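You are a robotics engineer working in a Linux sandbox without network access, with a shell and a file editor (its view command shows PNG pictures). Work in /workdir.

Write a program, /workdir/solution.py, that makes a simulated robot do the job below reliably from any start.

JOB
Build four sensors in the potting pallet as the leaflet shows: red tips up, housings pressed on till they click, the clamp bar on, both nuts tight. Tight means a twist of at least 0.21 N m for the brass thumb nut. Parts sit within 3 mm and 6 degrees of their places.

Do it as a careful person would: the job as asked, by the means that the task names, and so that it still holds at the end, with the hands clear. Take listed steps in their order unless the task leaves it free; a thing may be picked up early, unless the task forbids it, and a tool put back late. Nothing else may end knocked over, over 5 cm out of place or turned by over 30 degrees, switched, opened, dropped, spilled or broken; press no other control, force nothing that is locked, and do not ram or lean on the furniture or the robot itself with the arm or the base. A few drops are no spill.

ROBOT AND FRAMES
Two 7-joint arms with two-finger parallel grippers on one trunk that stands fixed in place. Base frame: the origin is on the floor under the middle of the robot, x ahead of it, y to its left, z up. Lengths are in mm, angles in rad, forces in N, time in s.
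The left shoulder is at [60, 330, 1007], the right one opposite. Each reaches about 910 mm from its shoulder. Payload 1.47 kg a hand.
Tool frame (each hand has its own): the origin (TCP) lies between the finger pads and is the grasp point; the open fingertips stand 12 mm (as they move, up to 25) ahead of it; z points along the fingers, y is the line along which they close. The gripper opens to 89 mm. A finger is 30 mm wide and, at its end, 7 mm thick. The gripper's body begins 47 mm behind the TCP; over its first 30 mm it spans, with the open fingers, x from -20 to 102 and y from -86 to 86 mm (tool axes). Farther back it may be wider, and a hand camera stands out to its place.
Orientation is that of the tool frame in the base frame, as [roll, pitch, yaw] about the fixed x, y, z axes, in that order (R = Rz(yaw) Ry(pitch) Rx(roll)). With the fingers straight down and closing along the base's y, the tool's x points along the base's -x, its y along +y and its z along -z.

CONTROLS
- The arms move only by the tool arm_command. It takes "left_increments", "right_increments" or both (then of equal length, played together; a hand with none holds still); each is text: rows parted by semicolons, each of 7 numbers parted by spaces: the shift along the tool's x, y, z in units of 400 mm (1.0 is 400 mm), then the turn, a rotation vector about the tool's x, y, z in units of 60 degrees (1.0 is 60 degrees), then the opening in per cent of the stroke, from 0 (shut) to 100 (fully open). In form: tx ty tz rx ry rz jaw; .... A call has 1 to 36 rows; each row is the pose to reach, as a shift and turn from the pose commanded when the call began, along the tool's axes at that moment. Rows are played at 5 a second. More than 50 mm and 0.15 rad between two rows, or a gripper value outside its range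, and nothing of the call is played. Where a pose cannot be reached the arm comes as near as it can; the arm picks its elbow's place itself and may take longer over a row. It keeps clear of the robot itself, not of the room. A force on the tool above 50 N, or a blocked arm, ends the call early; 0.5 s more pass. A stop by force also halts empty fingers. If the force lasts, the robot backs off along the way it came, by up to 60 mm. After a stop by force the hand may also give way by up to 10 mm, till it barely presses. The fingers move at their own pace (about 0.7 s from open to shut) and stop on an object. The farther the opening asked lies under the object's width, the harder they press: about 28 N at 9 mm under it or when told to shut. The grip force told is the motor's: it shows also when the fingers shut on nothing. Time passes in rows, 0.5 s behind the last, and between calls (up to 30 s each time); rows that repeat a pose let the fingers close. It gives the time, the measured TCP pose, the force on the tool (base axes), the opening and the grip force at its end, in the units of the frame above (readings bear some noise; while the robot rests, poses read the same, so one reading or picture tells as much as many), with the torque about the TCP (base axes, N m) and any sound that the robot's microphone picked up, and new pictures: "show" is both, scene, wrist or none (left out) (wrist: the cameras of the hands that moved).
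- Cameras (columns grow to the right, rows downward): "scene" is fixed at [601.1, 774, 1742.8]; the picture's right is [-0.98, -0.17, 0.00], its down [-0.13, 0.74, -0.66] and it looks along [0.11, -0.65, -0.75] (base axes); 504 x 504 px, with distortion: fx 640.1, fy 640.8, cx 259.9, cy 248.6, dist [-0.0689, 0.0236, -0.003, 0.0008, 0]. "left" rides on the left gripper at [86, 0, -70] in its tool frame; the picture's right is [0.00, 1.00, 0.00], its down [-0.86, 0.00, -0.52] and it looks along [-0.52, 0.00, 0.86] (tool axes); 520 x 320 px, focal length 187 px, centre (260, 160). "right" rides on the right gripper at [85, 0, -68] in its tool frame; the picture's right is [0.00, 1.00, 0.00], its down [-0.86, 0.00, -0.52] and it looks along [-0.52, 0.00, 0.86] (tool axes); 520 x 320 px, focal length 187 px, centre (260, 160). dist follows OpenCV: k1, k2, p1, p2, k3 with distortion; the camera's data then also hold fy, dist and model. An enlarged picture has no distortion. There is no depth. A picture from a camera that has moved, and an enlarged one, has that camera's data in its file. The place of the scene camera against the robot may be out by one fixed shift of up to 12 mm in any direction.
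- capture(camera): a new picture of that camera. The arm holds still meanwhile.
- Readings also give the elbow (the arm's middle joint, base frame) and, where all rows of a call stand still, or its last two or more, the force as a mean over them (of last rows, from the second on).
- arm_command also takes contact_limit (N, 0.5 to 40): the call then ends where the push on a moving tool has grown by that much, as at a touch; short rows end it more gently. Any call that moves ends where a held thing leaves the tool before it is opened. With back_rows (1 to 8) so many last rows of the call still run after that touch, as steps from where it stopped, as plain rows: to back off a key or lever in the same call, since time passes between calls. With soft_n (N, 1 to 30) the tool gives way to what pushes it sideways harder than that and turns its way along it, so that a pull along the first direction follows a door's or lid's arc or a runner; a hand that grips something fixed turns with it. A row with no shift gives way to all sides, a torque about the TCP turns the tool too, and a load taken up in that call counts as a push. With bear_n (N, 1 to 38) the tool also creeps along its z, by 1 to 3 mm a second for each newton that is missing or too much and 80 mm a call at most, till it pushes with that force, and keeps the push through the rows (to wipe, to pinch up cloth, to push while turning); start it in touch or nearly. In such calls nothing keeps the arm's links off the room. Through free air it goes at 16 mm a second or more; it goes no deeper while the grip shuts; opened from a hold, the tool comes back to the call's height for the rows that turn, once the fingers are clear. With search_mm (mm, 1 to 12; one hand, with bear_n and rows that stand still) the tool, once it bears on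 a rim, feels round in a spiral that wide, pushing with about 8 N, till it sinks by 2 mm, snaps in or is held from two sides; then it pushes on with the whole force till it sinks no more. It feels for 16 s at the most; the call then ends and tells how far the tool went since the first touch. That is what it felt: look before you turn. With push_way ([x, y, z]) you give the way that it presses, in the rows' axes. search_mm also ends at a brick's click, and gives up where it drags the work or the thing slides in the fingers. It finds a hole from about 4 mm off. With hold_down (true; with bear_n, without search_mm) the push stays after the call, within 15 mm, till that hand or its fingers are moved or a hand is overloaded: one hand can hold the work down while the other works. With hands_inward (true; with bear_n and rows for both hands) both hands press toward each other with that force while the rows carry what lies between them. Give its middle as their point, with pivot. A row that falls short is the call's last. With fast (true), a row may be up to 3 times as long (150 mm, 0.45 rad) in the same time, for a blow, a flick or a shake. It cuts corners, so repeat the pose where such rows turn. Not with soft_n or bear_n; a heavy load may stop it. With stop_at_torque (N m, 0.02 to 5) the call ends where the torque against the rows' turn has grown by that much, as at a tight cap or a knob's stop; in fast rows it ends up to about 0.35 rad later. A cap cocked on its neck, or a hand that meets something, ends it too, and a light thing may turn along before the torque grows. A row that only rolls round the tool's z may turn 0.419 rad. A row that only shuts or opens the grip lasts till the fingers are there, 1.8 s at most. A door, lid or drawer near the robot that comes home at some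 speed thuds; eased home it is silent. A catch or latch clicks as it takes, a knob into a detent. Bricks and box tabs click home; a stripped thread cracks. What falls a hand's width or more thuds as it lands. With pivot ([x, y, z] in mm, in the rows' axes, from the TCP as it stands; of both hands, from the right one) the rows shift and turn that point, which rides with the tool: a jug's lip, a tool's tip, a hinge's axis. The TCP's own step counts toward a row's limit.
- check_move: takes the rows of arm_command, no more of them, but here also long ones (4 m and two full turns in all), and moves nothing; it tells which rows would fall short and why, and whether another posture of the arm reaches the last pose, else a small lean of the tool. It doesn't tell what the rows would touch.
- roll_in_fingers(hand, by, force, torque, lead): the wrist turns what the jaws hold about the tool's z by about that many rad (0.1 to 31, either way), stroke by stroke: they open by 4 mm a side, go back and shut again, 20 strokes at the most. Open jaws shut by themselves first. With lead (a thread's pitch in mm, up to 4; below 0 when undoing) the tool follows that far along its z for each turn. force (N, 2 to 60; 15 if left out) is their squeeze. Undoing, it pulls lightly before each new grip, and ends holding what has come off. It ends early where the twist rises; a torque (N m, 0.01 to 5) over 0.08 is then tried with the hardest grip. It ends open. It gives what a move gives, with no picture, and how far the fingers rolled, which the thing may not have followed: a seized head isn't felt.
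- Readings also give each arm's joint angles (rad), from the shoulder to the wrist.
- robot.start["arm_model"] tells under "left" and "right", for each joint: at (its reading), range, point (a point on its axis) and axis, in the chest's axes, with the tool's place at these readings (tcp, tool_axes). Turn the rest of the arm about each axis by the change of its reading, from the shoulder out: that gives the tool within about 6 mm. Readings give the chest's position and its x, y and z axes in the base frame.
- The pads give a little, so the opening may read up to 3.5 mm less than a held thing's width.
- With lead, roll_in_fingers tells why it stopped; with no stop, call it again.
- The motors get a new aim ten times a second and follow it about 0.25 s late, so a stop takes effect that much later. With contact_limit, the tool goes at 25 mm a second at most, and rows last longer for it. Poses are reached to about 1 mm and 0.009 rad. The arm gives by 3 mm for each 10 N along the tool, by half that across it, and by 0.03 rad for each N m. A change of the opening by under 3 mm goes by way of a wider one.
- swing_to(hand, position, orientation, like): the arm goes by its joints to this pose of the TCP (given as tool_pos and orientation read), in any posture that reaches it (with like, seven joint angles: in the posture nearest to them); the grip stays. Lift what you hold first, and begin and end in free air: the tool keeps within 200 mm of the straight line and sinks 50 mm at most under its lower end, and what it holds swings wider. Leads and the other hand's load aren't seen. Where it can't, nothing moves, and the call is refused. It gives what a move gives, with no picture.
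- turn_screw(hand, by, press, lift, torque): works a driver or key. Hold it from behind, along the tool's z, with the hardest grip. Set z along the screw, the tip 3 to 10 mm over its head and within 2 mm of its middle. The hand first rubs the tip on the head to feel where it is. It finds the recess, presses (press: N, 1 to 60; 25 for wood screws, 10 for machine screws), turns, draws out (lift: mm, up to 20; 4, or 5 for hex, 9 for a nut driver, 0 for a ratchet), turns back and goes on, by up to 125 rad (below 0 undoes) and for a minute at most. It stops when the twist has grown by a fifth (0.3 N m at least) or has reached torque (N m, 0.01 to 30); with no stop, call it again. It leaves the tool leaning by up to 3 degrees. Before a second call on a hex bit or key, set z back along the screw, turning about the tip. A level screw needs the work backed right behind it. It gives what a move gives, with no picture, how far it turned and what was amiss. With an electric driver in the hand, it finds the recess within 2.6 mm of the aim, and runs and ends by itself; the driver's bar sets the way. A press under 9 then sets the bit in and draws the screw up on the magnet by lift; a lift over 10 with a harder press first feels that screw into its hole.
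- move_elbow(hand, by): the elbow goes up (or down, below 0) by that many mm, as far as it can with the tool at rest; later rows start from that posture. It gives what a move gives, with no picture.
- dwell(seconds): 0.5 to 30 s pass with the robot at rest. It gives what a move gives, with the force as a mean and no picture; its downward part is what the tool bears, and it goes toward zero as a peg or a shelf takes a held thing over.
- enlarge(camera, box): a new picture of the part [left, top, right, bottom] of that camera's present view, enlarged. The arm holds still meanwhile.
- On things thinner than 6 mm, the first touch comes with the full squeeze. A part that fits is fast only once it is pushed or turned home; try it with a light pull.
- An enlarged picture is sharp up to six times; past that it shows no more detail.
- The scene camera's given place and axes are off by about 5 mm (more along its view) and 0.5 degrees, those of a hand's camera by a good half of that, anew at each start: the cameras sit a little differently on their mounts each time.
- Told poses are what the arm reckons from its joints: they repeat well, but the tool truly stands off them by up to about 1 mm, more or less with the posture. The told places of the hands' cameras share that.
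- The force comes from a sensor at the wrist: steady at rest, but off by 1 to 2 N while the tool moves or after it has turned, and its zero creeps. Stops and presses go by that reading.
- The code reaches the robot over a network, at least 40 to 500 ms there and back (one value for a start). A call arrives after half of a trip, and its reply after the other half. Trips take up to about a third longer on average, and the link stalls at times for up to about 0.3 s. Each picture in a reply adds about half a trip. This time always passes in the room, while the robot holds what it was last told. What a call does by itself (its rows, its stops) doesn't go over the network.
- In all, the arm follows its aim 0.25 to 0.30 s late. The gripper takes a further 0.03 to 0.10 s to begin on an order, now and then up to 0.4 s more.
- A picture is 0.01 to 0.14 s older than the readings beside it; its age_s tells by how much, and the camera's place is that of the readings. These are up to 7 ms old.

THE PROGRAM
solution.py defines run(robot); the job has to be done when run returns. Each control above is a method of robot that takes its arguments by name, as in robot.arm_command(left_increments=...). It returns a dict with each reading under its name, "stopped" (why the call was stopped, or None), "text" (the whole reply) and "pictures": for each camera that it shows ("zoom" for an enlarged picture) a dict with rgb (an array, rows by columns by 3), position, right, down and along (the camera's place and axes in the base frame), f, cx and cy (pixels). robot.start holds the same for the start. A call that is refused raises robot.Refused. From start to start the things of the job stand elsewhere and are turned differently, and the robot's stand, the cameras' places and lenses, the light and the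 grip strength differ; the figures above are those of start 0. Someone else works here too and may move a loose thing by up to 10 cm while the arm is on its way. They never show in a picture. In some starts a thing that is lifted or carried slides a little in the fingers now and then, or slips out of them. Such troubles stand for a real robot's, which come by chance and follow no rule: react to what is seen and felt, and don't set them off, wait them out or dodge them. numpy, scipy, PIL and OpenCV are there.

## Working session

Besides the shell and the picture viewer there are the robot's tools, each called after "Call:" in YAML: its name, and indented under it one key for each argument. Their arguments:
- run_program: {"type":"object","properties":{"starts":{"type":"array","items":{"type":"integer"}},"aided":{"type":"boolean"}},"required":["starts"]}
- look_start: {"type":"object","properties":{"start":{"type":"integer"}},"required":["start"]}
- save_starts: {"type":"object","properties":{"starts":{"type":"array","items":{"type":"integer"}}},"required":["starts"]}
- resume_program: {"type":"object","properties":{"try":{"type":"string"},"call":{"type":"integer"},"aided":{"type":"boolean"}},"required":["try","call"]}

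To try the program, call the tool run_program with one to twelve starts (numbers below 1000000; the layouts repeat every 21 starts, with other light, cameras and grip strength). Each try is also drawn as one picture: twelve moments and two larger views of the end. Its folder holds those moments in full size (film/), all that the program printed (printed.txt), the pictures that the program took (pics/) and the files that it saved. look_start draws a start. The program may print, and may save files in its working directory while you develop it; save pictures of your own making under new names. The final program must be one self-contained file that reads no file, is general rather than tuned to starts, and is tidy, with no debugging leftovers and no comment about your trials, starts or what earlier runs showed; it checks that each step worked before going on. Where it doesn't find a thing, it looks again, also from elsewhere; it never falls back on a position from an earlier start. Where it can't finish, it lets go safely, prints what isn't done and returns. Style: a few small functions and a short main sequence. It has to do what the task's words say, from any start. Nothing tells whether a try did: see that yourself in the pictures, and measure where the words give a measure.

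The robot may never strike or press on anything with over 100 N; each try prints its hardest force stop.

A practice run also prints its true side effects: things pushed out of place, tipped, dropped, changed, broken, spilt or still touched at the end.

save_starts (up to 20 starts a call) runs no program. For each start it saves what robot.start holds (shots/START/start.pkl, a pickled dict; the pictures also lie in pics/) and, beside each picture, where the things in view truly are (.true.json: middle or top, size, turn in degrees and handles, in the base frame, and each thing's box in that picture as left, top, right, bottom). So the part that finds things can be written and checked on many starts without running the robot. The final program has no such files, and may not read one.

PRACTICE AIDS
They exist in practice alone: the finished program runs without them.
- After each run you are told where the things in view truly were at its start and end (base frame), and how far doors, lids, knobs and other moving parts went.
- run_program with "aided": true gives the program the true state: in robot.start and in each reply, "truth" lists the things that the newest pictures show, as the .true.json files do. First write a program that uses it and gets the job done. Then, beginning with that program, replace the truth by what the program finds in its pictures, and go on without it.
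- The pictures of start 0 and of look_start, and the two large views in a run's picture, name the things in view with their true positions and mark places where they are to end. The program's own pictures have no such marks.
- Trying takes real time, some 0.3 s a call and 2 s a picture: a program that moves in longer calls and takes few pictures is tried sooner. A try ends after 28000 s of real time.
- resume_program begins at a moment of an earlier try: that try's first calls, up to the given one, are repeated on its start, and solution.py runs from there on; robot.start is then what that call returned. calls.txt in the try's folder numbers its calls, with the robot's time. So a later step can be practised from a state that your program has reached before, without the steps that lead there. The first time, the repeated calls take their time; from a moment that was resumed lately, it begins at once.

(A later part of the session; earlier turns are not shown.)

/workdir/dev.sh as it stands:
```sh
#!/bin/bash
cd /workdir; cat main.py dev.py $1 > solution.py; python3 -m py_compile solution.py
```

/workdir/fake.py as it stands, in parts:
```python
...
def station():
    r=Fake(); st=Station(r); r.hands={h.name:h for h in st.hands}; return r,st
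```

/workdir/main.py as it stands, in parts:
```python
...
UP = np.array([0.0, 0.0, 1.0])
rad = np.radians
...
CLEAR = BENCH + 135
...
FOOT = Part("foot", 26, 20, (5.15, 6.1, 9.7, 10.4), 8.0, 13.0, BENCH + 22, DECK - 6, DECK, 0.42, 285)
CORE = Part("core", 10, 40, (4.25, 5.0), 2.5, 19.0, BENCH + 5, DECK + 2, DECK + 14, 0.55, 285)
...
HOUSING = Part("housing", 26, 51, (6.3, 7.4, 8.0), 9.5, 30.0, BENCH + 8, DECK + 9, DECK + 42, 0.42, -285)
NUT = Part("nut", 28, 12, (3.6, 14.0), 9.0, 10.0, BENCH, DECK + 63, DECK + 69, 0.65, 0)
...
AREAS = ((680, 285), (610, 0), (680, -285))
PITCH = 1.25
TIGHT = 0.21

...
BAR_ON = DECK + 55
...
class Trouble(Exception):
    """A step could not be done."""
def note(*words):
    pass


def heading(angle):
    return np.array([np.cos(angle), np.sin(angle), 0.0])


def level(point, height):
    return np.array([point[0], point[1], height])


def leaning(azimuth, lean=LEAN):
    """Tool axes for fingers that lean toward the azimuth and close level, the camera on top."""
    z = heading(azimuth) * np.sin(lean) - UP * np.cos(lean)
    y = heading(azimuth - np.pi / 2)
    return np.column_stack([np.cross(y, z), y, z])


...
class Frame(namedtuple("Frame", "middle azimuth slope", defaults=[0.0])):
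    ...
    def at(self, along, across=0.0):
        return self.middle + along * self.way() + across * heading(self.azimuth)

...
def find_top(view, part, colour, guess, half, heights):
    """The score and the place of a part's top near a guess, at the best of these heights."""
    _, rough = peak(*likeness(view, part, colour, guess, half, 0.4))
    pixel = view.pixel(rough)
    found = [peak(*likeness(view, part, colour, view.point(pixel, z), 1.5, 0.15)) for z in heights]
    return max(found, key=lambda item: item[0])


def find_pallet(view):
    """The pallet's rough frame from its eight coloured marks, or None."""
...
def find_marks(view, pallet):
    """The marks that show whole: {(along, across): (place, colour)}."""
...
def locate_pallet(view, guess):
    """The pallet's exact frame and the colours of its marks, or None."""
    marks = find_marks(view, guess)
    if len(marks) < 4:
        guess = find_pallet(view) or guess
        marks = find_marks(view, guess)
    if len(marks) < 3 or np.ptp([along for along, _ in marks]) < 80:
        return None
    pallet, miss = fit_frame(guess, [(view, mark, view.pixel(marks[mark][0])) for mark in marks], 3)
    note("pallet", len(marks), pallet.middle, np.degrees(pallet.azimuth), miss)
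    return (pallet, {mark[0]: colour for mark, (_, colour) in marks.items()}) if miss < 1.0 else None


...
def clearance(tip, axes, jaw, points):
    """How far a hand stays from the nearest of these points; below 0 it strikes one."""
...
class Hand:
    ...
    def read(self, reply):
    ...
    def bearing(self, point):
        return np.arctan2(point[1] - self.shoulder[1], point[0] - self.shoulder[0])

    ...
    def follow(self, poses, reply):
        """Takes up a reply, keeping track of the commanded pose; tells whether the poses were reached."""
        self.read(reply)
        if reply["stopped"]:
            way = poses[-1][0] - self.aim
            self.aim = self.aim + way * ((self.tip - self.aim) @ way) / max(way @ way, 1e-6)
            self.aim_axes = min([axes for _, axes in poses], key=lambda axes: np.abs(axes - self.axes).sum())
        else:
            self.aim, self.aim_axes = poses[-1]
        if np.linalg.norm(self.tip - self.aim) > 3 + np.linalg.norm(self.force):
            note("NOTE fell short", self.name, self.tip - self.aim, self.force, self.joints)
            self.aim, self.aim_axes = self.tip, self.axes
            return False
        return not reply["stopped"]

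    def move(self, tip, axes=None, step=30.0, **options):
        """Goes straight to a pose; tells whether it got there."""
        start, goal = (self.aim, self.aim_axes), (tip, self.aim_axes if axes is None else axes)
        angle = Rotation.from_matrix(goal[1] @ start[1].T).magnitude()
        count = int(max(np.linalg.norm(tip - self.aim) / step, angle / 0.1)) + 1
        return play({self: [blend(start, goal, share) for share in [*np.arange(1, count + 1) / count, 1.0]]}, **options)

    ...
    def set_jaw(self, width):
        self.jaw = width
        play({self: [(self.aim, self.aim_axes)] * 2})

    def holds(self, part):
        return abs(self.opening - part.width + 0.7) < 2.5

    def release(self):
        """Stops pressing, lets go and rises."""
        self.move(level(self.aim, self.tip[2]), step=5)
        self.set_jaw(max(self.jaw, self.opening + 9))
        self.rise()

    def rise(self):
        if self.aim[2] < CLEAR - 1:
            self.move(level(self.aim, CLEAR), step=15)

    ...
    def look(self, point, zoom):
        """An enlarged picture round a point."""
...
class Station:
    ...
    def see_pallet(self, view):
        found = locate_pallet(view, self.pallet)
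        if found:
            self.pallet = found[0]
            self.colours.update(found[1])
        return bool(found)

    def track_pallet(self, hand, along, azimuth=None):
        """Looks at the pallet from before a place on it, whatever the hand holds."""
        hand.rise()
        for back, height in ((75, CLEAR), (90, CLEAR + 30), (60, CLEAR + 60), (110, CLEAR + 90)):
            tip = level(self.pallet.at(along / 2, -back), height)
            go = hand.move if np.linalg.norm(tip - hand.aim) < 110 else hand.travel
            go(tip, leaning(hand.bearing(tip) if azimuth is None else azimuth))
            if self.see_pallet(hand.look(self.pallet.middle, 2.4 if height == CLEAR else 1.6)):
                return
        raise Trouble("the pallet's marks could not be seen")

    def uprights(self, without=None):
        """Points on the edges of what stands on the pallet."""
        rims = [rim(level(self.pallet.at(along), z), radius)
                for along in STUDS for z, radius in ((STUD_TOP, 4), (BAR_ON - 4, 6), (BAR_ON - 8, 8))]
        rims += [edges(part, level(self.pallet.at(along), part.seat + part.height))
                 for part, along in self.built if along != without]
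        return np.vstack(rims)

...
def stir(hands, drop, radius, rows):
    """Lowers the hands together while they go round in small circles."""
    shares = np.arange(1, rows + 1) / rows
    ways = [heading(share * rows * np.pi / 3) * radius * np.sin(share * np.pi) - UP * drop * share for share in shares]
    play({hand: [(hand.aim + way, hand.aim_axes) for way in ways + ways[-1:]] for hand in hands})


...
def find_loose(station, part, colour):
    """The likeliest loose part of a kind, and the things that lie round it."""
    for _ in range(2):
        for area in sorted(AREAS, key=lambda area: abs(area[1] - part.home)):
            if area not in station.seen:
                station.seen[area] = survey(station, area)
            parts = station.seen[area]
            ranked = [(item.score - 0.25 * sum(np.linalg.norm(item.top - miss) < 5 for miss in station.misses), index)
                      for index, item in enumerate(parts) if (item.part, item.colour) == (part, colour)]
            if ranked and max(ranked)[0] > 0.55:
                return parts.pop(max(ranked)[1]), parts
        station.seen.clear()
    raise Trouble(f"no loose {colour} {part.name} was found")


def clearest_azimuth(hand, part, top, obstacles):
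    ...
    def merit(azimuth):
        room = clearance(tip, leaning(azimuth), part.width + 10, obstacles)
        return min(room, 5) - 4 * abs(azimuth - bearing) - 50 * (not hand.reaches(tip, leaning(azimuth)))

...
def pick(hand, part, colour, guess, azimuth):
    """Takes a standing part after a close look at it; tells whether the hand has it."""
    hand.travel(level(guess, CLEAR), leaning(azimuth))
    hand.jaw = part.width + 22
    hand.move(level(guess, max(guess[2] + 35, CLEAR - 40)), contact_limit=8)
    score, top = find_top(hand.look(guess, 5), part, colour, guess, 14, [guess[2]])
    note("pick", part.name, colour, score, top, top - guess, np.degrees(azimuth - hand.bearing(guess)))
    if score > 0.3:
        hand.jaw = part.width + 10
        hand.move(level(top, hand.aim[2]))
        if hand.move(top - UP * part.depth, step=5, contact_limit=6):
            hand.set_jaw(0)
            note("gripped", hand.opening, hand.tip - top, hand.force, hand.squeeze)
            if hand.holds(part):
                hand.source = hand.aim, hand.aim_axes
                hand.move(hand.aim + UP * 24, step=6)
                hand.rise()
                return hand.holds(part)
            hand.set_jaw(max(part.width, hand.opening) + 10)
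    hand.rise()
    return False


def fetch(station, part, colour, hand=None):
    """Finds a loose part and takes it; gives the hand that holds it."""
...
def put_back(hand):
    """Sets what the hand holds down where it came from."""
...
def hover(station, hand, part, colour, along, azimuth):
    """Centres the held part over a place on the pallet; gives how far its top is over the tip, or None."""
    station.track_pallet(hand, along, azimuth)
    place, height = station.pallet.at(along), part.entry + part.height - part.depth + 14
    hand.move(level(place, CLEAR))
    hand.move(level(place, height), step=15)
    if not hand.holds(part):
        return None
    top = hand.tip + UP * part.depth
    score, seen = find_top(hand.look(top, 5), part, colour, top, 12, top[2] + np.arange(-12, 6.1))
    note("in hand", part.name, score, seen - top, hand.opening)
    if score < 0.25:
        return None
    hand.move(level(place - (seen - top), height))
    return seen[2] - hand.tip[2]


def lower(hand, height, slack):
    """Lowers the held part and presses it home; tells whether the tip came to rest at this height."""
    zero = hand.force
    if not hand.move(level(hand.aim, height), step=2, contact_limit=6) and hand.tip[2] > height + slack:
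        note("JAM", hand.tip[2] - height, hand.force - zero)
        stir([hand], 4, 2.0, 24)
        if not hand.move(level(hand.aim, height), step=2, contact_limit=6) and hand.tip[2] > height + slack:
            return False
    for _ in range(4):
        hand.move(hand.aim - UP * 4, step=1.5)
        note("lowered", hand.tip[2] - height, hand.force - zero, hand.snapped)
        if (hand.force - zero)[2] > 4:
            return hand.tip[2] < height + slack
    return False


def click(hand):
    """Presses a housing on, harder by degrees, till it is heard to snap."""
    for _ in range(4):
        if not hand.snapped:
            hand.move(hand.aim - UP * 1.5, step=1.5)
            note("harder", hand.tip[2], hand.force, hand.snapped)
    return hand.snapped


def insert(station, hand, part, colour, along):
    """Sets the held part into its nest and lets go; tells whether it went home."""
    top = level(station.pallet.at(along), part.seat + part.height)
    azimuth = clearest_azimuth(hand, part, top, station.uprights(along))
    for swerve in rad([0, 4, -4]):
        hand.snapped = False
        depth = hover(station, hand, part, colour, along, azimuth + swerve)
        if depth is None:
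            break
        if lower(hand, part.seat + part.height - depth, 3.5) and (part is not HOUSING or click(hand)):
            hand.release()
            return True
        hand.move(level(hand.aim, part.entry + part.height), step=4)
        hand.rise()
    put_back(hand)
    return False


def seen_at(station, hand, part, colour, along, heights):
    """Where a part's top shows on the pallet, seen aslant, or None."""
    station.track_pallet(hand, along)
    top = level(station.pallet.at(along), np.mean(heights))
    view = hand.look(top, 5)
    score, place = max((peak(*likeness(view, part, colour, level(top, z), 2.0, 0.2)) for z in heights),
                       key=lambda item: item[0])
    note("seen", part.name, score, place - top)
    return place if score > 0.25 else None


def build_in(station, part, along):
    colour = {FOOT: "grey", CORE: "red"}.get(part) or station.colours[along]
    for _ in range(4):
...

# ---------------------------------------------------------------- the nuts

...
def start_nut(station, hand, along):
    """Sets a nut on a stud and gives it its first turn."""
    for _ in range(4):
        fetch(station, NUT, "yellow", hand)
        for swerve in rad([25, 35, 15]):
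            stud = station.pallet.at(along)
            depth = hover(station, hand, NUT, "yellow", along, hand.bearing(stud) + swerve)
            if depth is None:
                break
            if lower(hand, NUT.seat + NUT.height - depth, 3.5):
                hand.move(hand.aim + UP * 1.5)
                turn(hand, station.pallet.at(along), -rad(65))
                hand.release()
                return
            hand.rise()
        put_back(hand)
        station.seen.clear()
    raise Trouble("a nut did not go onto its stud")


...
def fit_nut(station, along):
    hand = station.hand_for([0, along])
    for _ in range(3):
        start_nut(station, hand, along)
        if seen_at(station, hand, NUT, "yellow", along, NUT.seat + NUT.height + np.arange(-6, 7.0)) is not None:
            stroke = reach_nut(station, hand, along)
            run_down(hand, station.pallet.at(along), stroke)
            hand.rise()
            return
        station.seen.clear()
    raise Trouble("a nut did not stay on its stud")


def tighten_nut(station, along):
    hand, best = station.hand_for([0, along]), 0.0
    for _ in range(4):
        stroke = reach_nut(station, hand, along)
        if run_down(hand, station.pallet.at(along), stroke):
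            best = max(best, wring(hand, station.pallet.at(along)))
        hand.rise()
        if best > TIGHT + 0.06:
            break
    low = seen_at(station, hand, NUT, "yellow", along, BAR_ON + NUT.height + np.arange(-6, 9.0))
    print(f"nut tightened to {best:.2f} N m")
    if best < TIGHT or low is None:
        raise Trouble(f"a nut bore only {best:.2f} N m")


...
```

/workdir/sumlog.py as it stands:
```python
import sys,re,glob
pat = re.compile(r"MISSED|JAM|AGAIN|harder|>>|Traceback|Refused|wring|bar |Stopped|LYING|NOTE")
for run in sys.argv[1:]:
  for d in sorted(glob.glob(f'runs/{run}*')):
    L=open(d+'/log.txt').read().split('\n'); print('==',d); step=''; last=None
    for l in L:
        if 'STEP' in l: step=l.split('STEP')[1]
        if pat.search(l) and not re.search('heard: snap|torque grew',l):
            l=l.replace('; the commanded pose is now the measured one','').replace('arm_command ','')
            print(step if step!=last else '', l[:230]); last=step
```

```bash
cd /workdir && cat > /tmp/p.py <<'E'
s=open('main.py').read()
def rep(a,b,n=1):
    global s
    assert s.count(a)==n,(a,s.count(a))
    s=s.replace(a,b)
rep('''PITCH = 1.25
''','''PLAY = 6.0
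PITCH = 1.25
''')
rep('''    marks = find_marks(view, guess)
    if len(marks) < 4:
        guess = find_pallet(view) or guess
        marks = find_marks(view, guess)
    if len(marks) < 3 or''','''    marks = find_marks(view, guess)
    if len(marks) < 3:
        found = find_pallet(view) or guess
        marks = find_marks(view, found)
        if len({across for _, across in marks}) < 2 and np.linalg.norm(found.middle - guess.middle) > 20:
            return None  # one row of marks alone may be either row
        guess = found
    if len(marks) < 3 or''')
rep('''        if reply["stopped"]:
            way = poses[-1][0] - self.aim
            self.aim = self.aim + way * ((self.tip - self.aim) @ way) / max(way @ way, 1e-6)
            self.aim_axes = min([axes for _, axes in poses], key=lambda axes: np.abs(axes - self.axes).sum())
''','''        if reply["stopped"] and "on the row's line" in reply["text"]:
            way = poses[-1][0] - self.aim
            self.aim = self.aim + way * ((self.tip - self.aim) @ way) / max(way @ way, 1e-6)
        elif reply["stopped"]:
            self.aim, self.aim_axes = self.tip, self.axes
''')
rep("self.set_jaw(max(self.jaw, self.opening + 9))","self.set_jaw(max(self.jaw, self.opening + PLAY))")
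rep('''        if found:
            self.pallet = found[0]
            self.colours.update(found[1])
        return bool(found)
''','''        if not found or any(self.colours.get(along, colour) != colour for along, colour in found[1].items()):
            return False
        self.pallet = found[0]
        self.colours.update(found[1])
        return True
''')
rep("((75, CLEAR), (90, CLEAR + 30), (60, CLEAR + 60), (110, CLEAR + 90))","((100, CLEAR), (70, CLEAR), (120, CLEAR + 50), (0, CLEAR + 90))")
rep("room = clearance(tip, leaning(azimuth), part.width + 10, obstacles)","room = clearance(tip, leaning(azimuth), part.width + PLAY, obstacles)")
rep('''    if score > 0.3:
        hand.jaw = part.width + 10
        hand.move(level(top, hand.aim[2]))
        if hand.move(top - UP * part.depth, step=5, contact_limit=6):
''','''    if score > 0.25:
        hand.jaw = part.width + PLAY
        hand.move(level(top, hand.aim[2]))
        hand.move(top - UP * part.depth, step=5, contact_limit=6)
        if hand.tip[2] < top[2] - 0.5 * part.depth:
''')
rep("hand.set_jaw(max(part.width, hand.opening) + 10)","hand.set_jaw(max(part.width, hand.opening) + PLAY)")
rep("np.arange(-12, 6.1))","np.arange(-12, 9.1))")
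a=s.index("def lower(hand"); b=s.index("# ---------------------------------------------------------------- the nuts")
s=s[:a]+'''def click(hand):
    """Presses a housing on, harder by degrees, till it is heard to snap."""
    for _ in range(4):
        if not hand.snapped:
            hand.move(hand.aim - UP * 3, step=1.5)
            note("harder", hand.tip[2], hand.force, hand.snapped)
    return hand.snapped


def lower(hand, part, depth):
    """Lowers the held part till it bears, stirring where it catches on a rim; tells whether it is home."""
    height, hand.snapped = part.seat + part.height - depth, False
    for radius in (0, 2.0, 2.5):
        if radius:
            note("JAM", hand.tip[2] - height)
            hand.move(level(hand.aim, hand.tip[2]), step=5)
            stir([hand], 4, radius, 24)
        hand.move(level(hand.aim, height - 10), step=2, contact_limit=6)
        note("lowered", hand.tip[2] - height, hand.force, hand.snapped)
        if not hand.holds(part):
            break
        if hand.tip[2] < height + 2.3 and (part is not HOUSING or click(hand)):
            return True
    return hand.snapped


def insert(station, hand, part, colour, along):
    """Sets the held part into its nest and lets go; tells whether it went home."""
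    top = level(station.pallet.at(along), part.seat + part.height)
    azimuth = clearest_azimuth(hand, part, top, station.uprights(along))
    for swerve in rad([0, 4, -4]):
        depth = hover(station, hand, part, colour, along, azimuth + swerve)
        if depth is None:
            break
        if lower(hand, part, depth):
            hand.release()
            return True
        hand.move(level(hand.aim, part.entry + part.height), step=4)
        hand.rise()
    put_back(hand)
    return False


def stands_at(station, hand, part, colour, along):
    """Whether a part's top shows at its place on the pallet, seen from above or else aslant."""
    for back in (0, 50):
        top = level(station.pallet.at(along), part.seat + part.height)
        if back:
            station.track_pallet(hand, along)
            hand.move(level(station.pallet.at(along) - heading(hand.bearing(top)) * back, CLEAR))
        score, seen = find_top(hand.look(top, 5), part, colour, top, 4, [top[2]])
        note("seen", part.name, score, seen - top)
        if score > 0.25:
            return True
    return False


def build_in(station, part, along):
    colour = {FOOT: "grey", CORE: "red"}.get(part) or station.colours[along]
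    for _ in range(4):
        hand = fetch(station, part, colour)
        if insert(station, hand, part, colour, along) and stands_at(station, hand, part, colour, along):
            station.built.append((part, along))
            return
        note("AGAIN")
        station.seen.clear()
    raise Trouble(f"the {part.name} did not go in")


'''+s[b:]
rep("if lower(hand, NUT.seat + NUT.height - depth, 3.5):\n                hand.move(hand.aim + UP * 1.5)","if lower(hand, NUT, depth):\n                hand.move(hand.aim - UP * 2)")
rep('''if seen_at(station, hand, NUT, "yellow", along, NUT.seat + NUT.height + np.arange(-6, 7.0)) is not None:''','''if stands_at(station, hand, NUT, "yellow", along):''')
rep('''    low = seen_at(station, hand, NUT, "yellow", along, BAR_ON + NUT.height + np.arange(-6, 9.0))
''','')
rep("if best < TIGHT or low is None:","if best < TIGHT:")
rep('''            ranked = [(item.score - 0.25 * sum(''','''            ranked = [(item.score - 0.15 * sum(''')
open('main.py','w').write(s)
E
python3 /tmp/p.py && grep -n "def start_nut" -A22 main.py; grep -E "in hand nut|lowered" runs/021_start8/log.txt | tail -6
```

```text
940:def start_nut(station, hand, along):
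941-    """Sets a nut on a stud and gives it its first turn."""
942-    for _ in range(4):
943-        fetch(station, NUT, "yellow", hand)
944-        for swerve in rad([25, 35, 15]):
945-            stud = station.pallet.at(along)
946-            depth = hover(station, hand, NUT, "yellow", along, hand.bearing(stud) + swerve)
947-            if depth is None:
948-                break
949-            if lower(hand, NUT, depth):
950-                hand.move(hand.aim - UP * 2)
951-                turn(hand, station.pallet.at(along), -rad(65))
952-                hand.release()
953-                return
954-            hand.rise()
955-        put_back(hand)
956-        station.seen.clear()
957-    raise Trouble("a nut did not go onto its stud")
958-
959-
960-def reach_nut(station, hand, along):
961-    """Puts the open fingers round a nut, as upright as the arm's reach allows; gives the room to turn."""
962-    station.track_pallet(hand, along)
[620 t1129 v120] in hand nut 0.58 [-0.1 -0.1 -3. ] 27.30
[623 t1136 v120] lowered -2.70 [-3.5  2.4  0.2] False
[624 t1138 v120] lowered -2.70 [-5.8  2.5  5.1] False
[690 t1357 v126] in hand nut 0.43 [-1.11 -0.26 -3.  ] 27.30
[693 t1364 v126] lowered -2.79 [-1.   0.4  3. ] True
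[694 t1365 v126] lowered -2.78 [-3.  -0.7  7.9] True
```

```bash
cd /workdir
./dev.sh && python3 -c "import solution"
```

```text
(no output)
```

Call:
run_program:
  starts: [11,12,13,14,15,16,19]

```text
start 11: the program ran to its end; ended at 1505 s after 649 calls; force stops 0; side effects: none; picture: runs/023_start11/film.png
truly, at the start (base frame, mm): potting pallet middle [727.0, -4.0, 784.0], turned -101.0 degrees; sensor foot middle [757.0, 321.0, 772.0], turned -88.0 degrees; red-tipped core middle [699.0, 319.0, 765.0], turned -88.0 degrees; yellow coil middle [653.0, -252.0, 759.0], turned -93.0 degrees; sensor foot middle [759.0, 277.0, 772.0], turned -88.0 degrees; red-tipped core middle [701.0, 275.0, 765.0], turned -88.0 degrees; blue coil middle [655.0, -208.0, 759.0], turned -93.0 degrees; sensor foot middle [760.0, 233.0, 772.0], turned -88.0 degrees; red-tipped core middle [702.0, 231.0, 765.0], turned -88.0 degrees; blue coil middle [648.0, -340.0, 759.0], turned -93.0 degrees; sensor foot middle [762.0, 189.0, 772.0], turned -88.0 degrees; red-tipped core middle [704.0, 187.0, 765.0], turned -88.0 degrees; yellow coil middle [650.0, -296.0, 759.0], turned -93.0 degrees; clamp bar middle [861.0, -35.0, 756.0], turned -87.0 degrees; yellow sensor housing middle [706.0, -343.0, 773.0], turned -93.0 degrees; blue sensor housing middle [708.0, -299.0, 773.0], turned -93.0 degrees
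truly, at the end (base frame, mm): potting pallet middle [726.0, -5.0, 784.0], turned -100.0 degrees; sensor foot middle [714.0, -69.0, 764.0], turned -118.0 degrees; sensor foot middle [723.0, -26.0, 764.0], turned -112.0 degrees; red-tipped core middle [715.0, -69.0, 782.0], turned -114.0 degrees; sensor foot middle [739.0, 61.0, 764.0], turned -101.0 degrees; red-tipped core middle [723.0, -26.0, 782.0], turned -107.0 degrees; sensor foot middle [730.0, 17.0, 764.0], turned -49.0 degrees; red-tipped core middle [739.0, 61.0, 782.0], turned -97.0 degrees; clamp bar middle [725.0, -4.0, 811.0], turned -100.0 degrees; yellow sensor housing middle [739.0, 61.0, 794.0], turned -67.0 degrees; blue sensor housing middle [730.0, 17.0, 794.0], turned -93.0 degrees; blue sensor housing middle [723.0, -26.0, 794.0], turned -90.0 degrees; yellow sensor housing middle [714.0, -69.0, 794.0], turned -102.0 degrees; brass thumb nut middle [707.0, -111.0, 822.0], turned -73.0 degrees; brass thumb nut middle [746.0, 102.0, 822.0], turned -88.0 degrees; kit board middle [680.0, -276.0, 744.0], turned -93.0 degrees
nut tightened to 0.29 N m
nut tightened to 0.31 N m
Done.

start 12: the program ran to its end; ended at 1426 s after 687 calls; force stops 0; side effects: none; picture: runs/023_start12/film.png
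truly, at the start (base frame, mm): potting pallet middle [732.0, 13.0, 784.0], turned -84.0 degrees; sensor foot middle [681.0, 334.0, 772.0], turned -88.0 degrees; red-tipped core middle [623.0, 332.0, 765.0], turned -88.0 degrees; yellow coil middle [580.0, -245.0, 759.0], turned -96.0 degrees; sensor foot middle [682.0, 290.0, 772.0], turned -88.0 degrees; red-tipped core middle [625.0, 288.0, 765.0], turned -88.0 degrees; blue coil middle [584.0, -201.0, 759.0], turned -96.0 degrees; sensor foot middle [684.0, 246.0, 772.0], turned -88.0 degrees; red-tipped core middle [626.0, 244.0, 765.0], turned -88.0 degrees; blue coil middle [571.0, -333.0, 759.0], turned -96.0 degrees; sensor foot middle [685.0, 202.0, 772.0], turned -88.0 degrees; red-tipped core middle [627.0, 200.0, 765.0], turned -88.0 degrees; yellow coil middle [575.0, -289.0, 759.0], turned -96.0 degrees; clamp bar middle [839.0, -58.0, 756.0], turned -90.0 degrees; yellow sensor housing middle [629.0, -338.0, 773.0], turned -96.0 degrees; blue sensor housing middle [633.0, -295.0, 773.0], turned -96.0 degrees
truly, at the end (base frame, mm): potting pallet middle [732.0, 13.0, 784.0], turned -84.0 degrees; sensor foot middle [739.0, -52.0, 764.0], turned -118.0 degrees; red-tipped core middle [738.0, -52.0, 782.0], turned -122.0 degrees; sensor foot middle [725.0, 79.0, 764.0], turned -83.0 degrees; red-tipped core middle [726.0, 79.0, 782.0], turned -99.0 degrees; sensor foot middle [729.0, 36.0, 764.0], turned -93.0 degrees; red-tipped core middle [734.0, -9.0, 782.0], turned -103.0 degrees; sensor foot middle [734.0, -9.0, 764.0], turned -106.0 degrees; red-tipped core middle [729.0, 36.0, 782.0], turned -99.0 degrees; clamp bar middle [732.0, 13.0, 811.0], turned -84.0 degrees; yellow sensor housing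 middle [739.0, -52.0, 794.0], turned -78.0 degrees; blue sensor housing middle [729.0, 36.0, 794.0], turned -65.0 degrees; blue sensor housing middle [734.0, -9.0, 794.0], turned -76.0 degrees; yellow sensor housing middle [725.0, 79.0, 794.0], turned -50.0 degrees; brass thumb nut middle [721.0, 121.0, 822.0], turned -88.0 degrees; brass thumb nut middle [575.0, -53.0, 747.0], turned -80.0 degrees
Stopped: no loose yellow nut was found. Not done: fitting nut 2, tightening nut 1, tightening nut 2.

start 13: the program ran to its end; ended at 1285 s after 586 calls; force stops 0; side effects: none; picture: runs/023_start13/film.png
truly, at the start (base frame, mm): potting pallet middle [749.0, 13.0, 784.0], turned -83.0 degrees; sensor foot middle [675.0, 348.0, 772.0], turned -90.0 degrees; red-tipped core middle [617.0, 348.0, 765.0], turned -90.0 degrees; yellow coil middle [652.0, -271.0, 759.0], turned -78.0 degrees; sensor foot middle [675.0, 304.0, 772.0], turned -90.0 degrees; red-tipped core middle [617.0, 304.0, 765.0], turned -90.0 degrees; blue coil middle [643.0, -228.0, 759.0], turned -78.0 degrees; sensor foot middle [675.0, 260.0, 772.0], turned -90.0 degrees; red-tipped core middle [617.0, 260.0, 765.0], turned -90.0 degrees; blue coil middle [670.0, -358.0, 759.0], turned -78.0 degrees; sensor foot middle [675.0, 216.0, 772.0], turned -90.0 degrees; red-tipped core middle [617.0, 216.0, 765.0], turned -90.0 degrees; yellow coil middle [661.0, -315.0, 759.0], turned -78.0 degrees; clamp bar middle [857.0, 25.0, 756.0], turned -89.0 degrees; yellow sensor housing middle [727.0, -346.0, 773.0], turned -78.0 degrees; blue sensor housing middle [718.0, -303.0, 773.0], turned -78.0 degrees
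truly, at the end (base frame, mm): potting pallet middle [749.0, 13.0, 784.0], turned -83.0 degrees; sensor foot middle [747.0, 35.0, 764.0], turned -120.0 degrees; red-tipped core middle [757.0, -52.0, 782.0], turned -121.0 degrees; yellow coil middle [741.0, 78.0, 785.0], turned -53.0 degrees; sensor foot middle [741.0, 78.0, 764.0], turned -92.0 degrees; red-tipped core middle [752.0, -9.0, 782.0], turned -112.0 degrees; blue coil middle [747.0, 35.0, 785.0], turned -75.0 degrees; sensor foot middle [752.0, -9.0, 764.0], turned -107.0 degrees; red-tipped core middle [747.0, 35.0, 782.0], turned -121.0 degrees; blue coil middle [752.0, -8.0, 785.0], turned -50.0 degrees; sensor foot middle [757.0, -52.0, 764.0], turned -110.0 degrees; red-tipped core middle [741.0, 78.0, 782.0], turned -94.0 degrees; yellow coil middle [757.0, -53.0, 785.0], turned -55.0 degrees; clamp bar middle [749.0, 14.0, 811.0], turned -83.0 degrees; yellow sensor housing middle [741.0, 78.0, 794.0], turned -66.0 degrees; blue sensor housing middle [752.0, -9.0, 794.0], turned -55.0 degrees
Stopped: no loose yellow nut was found. Not done: fitting nut 2, tightening nut 1, tightening nut 2.

start 14: the program ran to its end; ended at 418 s after 222 calls; force stops 0; side effects: none; picture: runs/023_start14/film.png
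truly, at the start (base frame, mm): potting pallet middle [707.0, -6.0, 784.0], turned -96.0 degrees; sensor foot middle [649.0, 362.0, 772.0], turned -68.0 degrees; red-tipped core middle [595.0, 340.0, 765.0], turned -68.0 degrees; yellow coil middle [661.0, -267.0, 759.0], turned -90.0 degrees; sensor foot middle [665.0, 322.0, 772.0], turned -68.0 degrees; red-tipped core middle [612.0, 300.0, 765.0], turned -68.0 degrees; blue coil middle [661.0, -223.0, 759.0], turned -90.0 degrees; sensor foot middle [682.0, 281.0, 772.0], turned -68.0 degrees; red-tipped core middle [629.0, 259.0, 765.0], turned -68.0 degrees; blue coil middle [661.0, -355.0, 759.0], turned -90.0 degrees; sensor foot middle [699.0, 240.0, 772.0], turned -68.0 degrees; red-tipped core middle [645.0, 218.0, 765.0], turned -68.0 degrees; yellow coil middle [661.0, -311.0, 759.0], turned -90.0 degrees; clamp bar middle [824.0, -116.0, 756.0], turned -102.0 degrees; yellow sensor housing middle [719.0, -355.0, 773.0], turned -90.0 degrees; blue sensor housing middle [719.0, -311.0, 773.0], turned -90.0 degrees
truly, at the end (base frame, mm): potting pallet middle [707.0, -6.0, 784.0], turned -96.0 degrees; sensor foot middle [706.0, -28.0, 764.0], turned -100.0 degrees; red-tipped core middle [595.0, 340.0, 765.0], turned -68.0 degrees; yellow coil middle [661.0, -267.0, 759.0], turned -90.0 degrees; sensor foot middle [710.0, 17.0, 764.0], turned -94.0 degrees; red-tipped core middle [612.0, 300.0, 765.0], turned -68.0 degrees; blue coil middle [661.0, -223.0, 759.0], turned -90.0 degrees; sensor foot middle [701.0, -72.0, 764.0], turned -102.0 degrees; red-tipped core middle [629.0, 259.0, 765.0], turned -68.0 degrees; blue coil middle [661.0, -355.0, 759.0], turned -90.0 degrees; sensor foot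 middle [701.0, 196.0, 750.0], turned 52.0 degrees; red-tipped core middle [645.0, 218.0, 765.0], turned -68.0 degrees; yellow coil middle [661.0, -311.0, 759.0], turned -90.0 degrees; clamp bar middle [824.0, -116.0, 756.0], turned -102.0 degrees; yellow sensor housing middle [719.0, -355.0, 773.0], turned -90.0 degrees; blue sensor housing middle [719.0, -311.0, 773.0], turned -90.0 degrees
Stopped: no loose grey foot was found. Not done: foot 1, core 4, core 3, core 2, core 1, coil 1, coil 2, coil 3, coil 4, housing 1, housing 2, housing 3, housing 4, clamp bar, fitting nut 1, fitting nut 2, tightening nut 1, tightening nut 2.

start 15: the program ran to its end; ended at 1291 s after 673 calls; force stops 0; side effects: none; picture: runs/023_start15/film.png
truly, at the start (base frame, mm): potting pallet middle [731.0, 23.0, 784.0], turned -91.0 degrees; sensor foot middle [759.0, 359.0, 772.0], turned -86.0 degrees; red-tipped core middle [701.0, 355.0, 765.0], turned -86.0 degrees; yellow coil middle [700.0, -275.0, 759.0], turned -121.0 degrees; sensor foot middle [762.0, 315.0, 772.0], turned -86.0 degrees; red-tipped core middle [704.0, 311.0, 765.0], turned -86.0 degrees; blue coil middle [722.0, -237.0, 759.0], turned -121.0 degrees; sensor foot middle [765.0, 271.0, 772.0], turned -86.0 degrees; red-tipped core middle [707.0, 267.0, 765.0], turned -86.0 degrees; blue coil middle [654.0, -350.0, 759.0], turned -121.0 degrees; sensor foot middle [768.0, 228.0, 772.0], turned -86.0 degrees; red-tipped core middle [710.0, 224.0, 765.0], turned -86.0 degrees; yellow coil middle [677.0, -313.0, 759.0], turned -121.0 degrees; clamp bar middle [840.0, -46.0, 756.0], turned -80.0 degrees; yellow sensor housing middle [704.0, -380.0, 773.0], turned -121.0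 degrees; blue sensor housing middle [727.0, -343.0, 773.0], turned -121.0 degrees
truly, at the end (base frame, mm): potting pallet middle [731.0, 22.0, 784.0], turned -92.0 degrees; sensor foot middle [733.0, 88.0, 764.0], turned -104.0 degrees; sensor foot middle [730.0, 0.0, 764.0], turned -110.0 degrees; sensor foot middle [732.0, 45.0, 764.0], turned -107.0 degrees; red-tipped core middle [730.0, 0.0, 782.0], turned -106.0 degrees; sensor foot middle [729.0, -44.0, 764.0], turned -112.0 degrees; red-tipped core middle [733.0, 88.0, 782.0], turned -97.0 degrees; clamp bar middle [731.0, 23.0, 811.0], turned -92.0 degrees; yellow sensor housing middle [729.0, -44.0, 794.0], turned -109.0 degrees; blue sensor housing middle [730.0, 0.0, 794.0], turned -68.0 degrees; blue sensor housing middle [732.0, 45.0, 794.0], turned -64.0 degrees; yellow sensor housing middle [733.0, 88.0, 794.0], turned -49.0 degrees; brass thumb nut middle [734.0, 130.0, 822.0], turned -72.0 degrees; brass thumb nut middle [727.0, -86.0, 822.0], turned -66.0 degrees; kit board middle [712.0, -308.0, 744.0], turned -121.0 degrees; kit board middle [733.0, 291.0, 751.0], turned -86.0 degrees
nut tightened to 0.30 N m
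nut tightened to 0.31 N m
Done.

start 16: the program ran to its end; ended at 1124 s after 585 calls; force stops 0; side effects: none; picture: runs/023_start16/film.png
truly, at the start (base frame, mm): potting pallet middle [743.0, -16.0, 784.0], turned -85.0 degrees; sensor foot middle [754.0, 327.0, 772.0], turned -112.0 degrees; red-tipped core middle [700.0, 348.0, 765.0], turned -112.0 degrees; yellow coil middle [674.0, -242.0, 759.0], turned -108.0 degrees; sensor foot middle [738.0, 286.0, 772.0], turned -112.0 degrees; red-tipped core middle [684.0, 307.0, 765.0], turned -112.0 degrees; blue coil middle [688.0, -201.0, 759.0], turned -108.0 degrees; sensor foot middle [722.0, 245.0, 772.0], turned -112.0 degrees; red-tipped core middle [668.0, 266.0, 765.0], turned -112.0 degrees; blue coil middle [647.0, -326.0, 759.0], turned -108.0 degrees; sensor foot middle [706.0, 204.0, 772.0], turned -112.0 degrees; red-tipped core middle [652.0, 225.0, 765.0], turned -112.0 degrees; yellow coil middle [661.0, -284.0, 759.0], turned -108.0 degrees; clamp bar middle [847.0, 35.0, 756.0], turned -85.0 degrees; yellow sensor housing middle [702.0, -344.0, 773.0], turned -108.0 degrees; blue sensor housing middle [716.0, -302.0, 773.0], turned -108.0 degrees
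truly, at the end (base frame, mm): potting pallet middle [743.0, -16.0, 784.0], turned -85.0 degrees; sensor foot middle [742.0, 5.0, 764.0], turned -118.0 degrees; sensor foot middle [738.0, 49.0, 764.0], turned -115.0 degrees; red-tipped core middle [742.0, 5.0, 782.0], turned -136.0 degrees; sensor foot middle [745.0, -38.0, 764.0], turned -152.0 degrees; red-tipped core middle [738.0, 50.0, 782.0], turned -121.0 degrees; sensor foot middle [749.0, -83.0, 764.0], turned -132.0 degrees; red-tipped core middle [745.0, -38.0, 782.0], turned -150.0 degrees; clamp bar middle [743.0, -16.0, 811.0], turned -85.0 degrees; yellow sensor housing middle [738.0, 49.0, 794.0], turned -78.0 degrees; blue sensor housing middle [742.0, 5.0, 794.0], turned -79.0 degrees; blue sensor housing middle [745.0, -38.0, 794.0], turned -83.0 degrees; yellow sensor housing middle [749.0, -83.0, 794.0], turned -102.0 degrees; brass thumb nut middle [630.0, 56.0, 747.0], turned -105.0 degrees; brass thumb nut middle [632.0, -4.0, 747.0], turned -124.0 degrees; kit board middle [702.0, 276.0, 751.0], turned -112.0 degrees
Stopped: a nut did not go onto its stud. Not done: fitting nut 1, fitting nut 2, tightening nut 1, tightening nut 2.

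start 19: the program ran to its end; ended at 1457 s after 654 calls; force stops 0; side effects: none; picture: runs/023_start19/film.png
truly, at the start (base frame, mm): potting pallet middle [739.0, 21.0, 784.0], turned -97.0 degrees; sensor foot middle [781.0, 313.0, 772.0], turned -127.0 degrees; red-tipped core middle [734.0, 348.0, 765.0], turned -127.0 degrees; yellow coil middle [614.0, -266.0, 759.0], turned -87.0 degrees; sensor foot middle [754.0, 278.0, 772.0], turned -127.0 degrees; red-tipped core middle [708.0, 313.0, 765.0], turned -127.0 degrees; blue coil middle [612.0, -222.0, 759.0], turned -87.0 degrees; sensor foot middle [727.0, 243.0, 772.0], turned -127.0 degrees; red-tipped core middle [681.0, 278.0, 765.0], turned -127.0 degrees; blue coil middle [619.0, -353.0, 759.0], turned -87.0 degrees; sensor foot middle [701.0, 208.0, 772.0], turned -127.0 degrees; red-tipped core middle [655.0, 243.0, 765.0], turned -127.0 degrees; yellow coil middle [617.0, -309.0, 759.0], turned -87.0 degrees; clamp bar middle [857.0, -66.0, 756.0], turned -86.0 degrees; yellow sensor housing middle [677.0, -350.0, 773.0], turned -87.0 degrees; blue sensor housing middle [675.0, -306.0, 773.0], turned -87.0 degrees
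truly, at the end (base frame, mm): potting pallet middle [739.0, 21.0, 784.0], turned -96.0 degrees; sensor foot middle [732.0, -45.0, 764.0], turned -165.0 degrees; sensor foot middle [736.0, -1.0, 764.0], turned -159.0 degrees; sensor foot middle [747.0, 86.0, 764.0], turned -139.0 degrees; red-tipped core middle [736.0, -1.0, 782.0], turned -148.0 degrees; sensor foot middle [742.0, 43.0, 764.0], turned -139.0 degrees; red-tipped core middle [747.0, 86.0, 782.0], turned -138.0 degrees; clamp bar middle [739.0, 20.0, 811.0], turned -97.0 degrees; yellow sensor housing middle [747.0, 86.0, 794.0], turned -69.0 degrees; blue sensor housing middle [736.0, -1.0, 794.0], turned -78.0 degrees; blue sensor housing middle [742.0, 43.0, 794.0], turned -74.0 degrees; yellow sensor housing middle [732.0, -45.0, 794.0], turned -89.0 degrees; brass thumb nut middle [726.0, -87.0, 822.0], turned -125.0 degrees; brass thumb nut middle [751.0, 128.0, 822.0], turned -50.0 degrees; kit board middle [643.0, -286.0, 744.0], turned -87.0 degrees; kit board middle [717.0, 279.0, 751.0], turned -127.0 degrees
nut tightened to 0.34 N m
nut tightened to 0.34 N m
Done.
```

```bash
cd /workdir && python3 sumlog.py 023 | grep -v -E "\] bar " | cut -c1-200
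```

```text
== runs/023_start11
 foot 4 [90 t164 v15]   >> stopped in row 7 (left hand): the held thing left the tool
 [90 t164 v15] MISSED
 [112 t213 v20] JAM 3.70
 tightening nut 1 [631 t1468 v103] wring -0.02 [0.   0.09 0.18 0.24 0.2  0.29] 27.10 27.90
 tightening nut 2 [645 t1496 v104] wring -0.00 [0.   0.31] 27.70 27.70
== runs/023_start12
 foot 3 [108 t188 v19]   >> stopped in row 6 (left hand): the held thing left the tool
 [109 t190 v19] MISSED
 housing 4 [431 t794 v82] JAM 2.79
== runs/023_start13
 housing 2 [372 t720 v71] JAM 2.82
 fitting nut 2 [546 t1175 v95]   >> heard: thud
 [548 t1177 v96]   >> stopped in row 1 (right hand): the held thing left the tool
== runs/023_start14
 foot 4 [90 t146 v15] MISSED
 foot 1 [165 t275 v30] MISSED
 [186 t325 v37] MISSED
== runs/023_start15
 foot 4 [99 t149 v17] JAM 3.79
 foot 3 [122 t190 v21] JAM 3.30
 core 2 [226 t354 v41] JAM 5.70
 tightening nut 1 [639 t1243 v100] wring -0.01 [ 0.    0.17  0.17  0.17  0.24  0.13  0.19  0.11  0.12  0.09  0.09 -0.06  0.02  0.12  0.17  0.3 ] 27.40 27.60
 tightening nut 2 [669 t1285 v101] wring 0.01 [0.   0.27 0.19 0.23 0.21 0.2  0.18 0.14 0.12 0.11 0.1  0.05 0.07 0.15 0.23 0.21 0.28 0.31] 27.40 28.00
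== runs/023_start16
 foot 4 [97 t167 v17] JAM 3.70
 foot 3 [120 t210 v21] JAM 3.00
 foot 2 [145 t256 v25] JAM 3.31
 core 4 [190 t337 v33] JAM 5.89
 housing 3 [408 t741 v75] JAM 4.09
 [411 t750 v75] JAM 2.80
== runs/023_start19
 foot 4 [99 t178 v17] JAM 4.70
 foot 2 [144 t262 v25] JAM 4.01
 tightening nut 1 [620 t1396 v100] wring -0.05 [0.   0.27 0.34] 27.50 28.10
 tightening nut 2 [650 t1448 v101] wring -0.01 [ 0.    0.19  0.19  0.15  0.17  0.12  0.14  0.1   0.08  0.02 -0.   -0.01  0.13  0.2   0.16  0.23  0.25  0.34] 27.50 28.00
```

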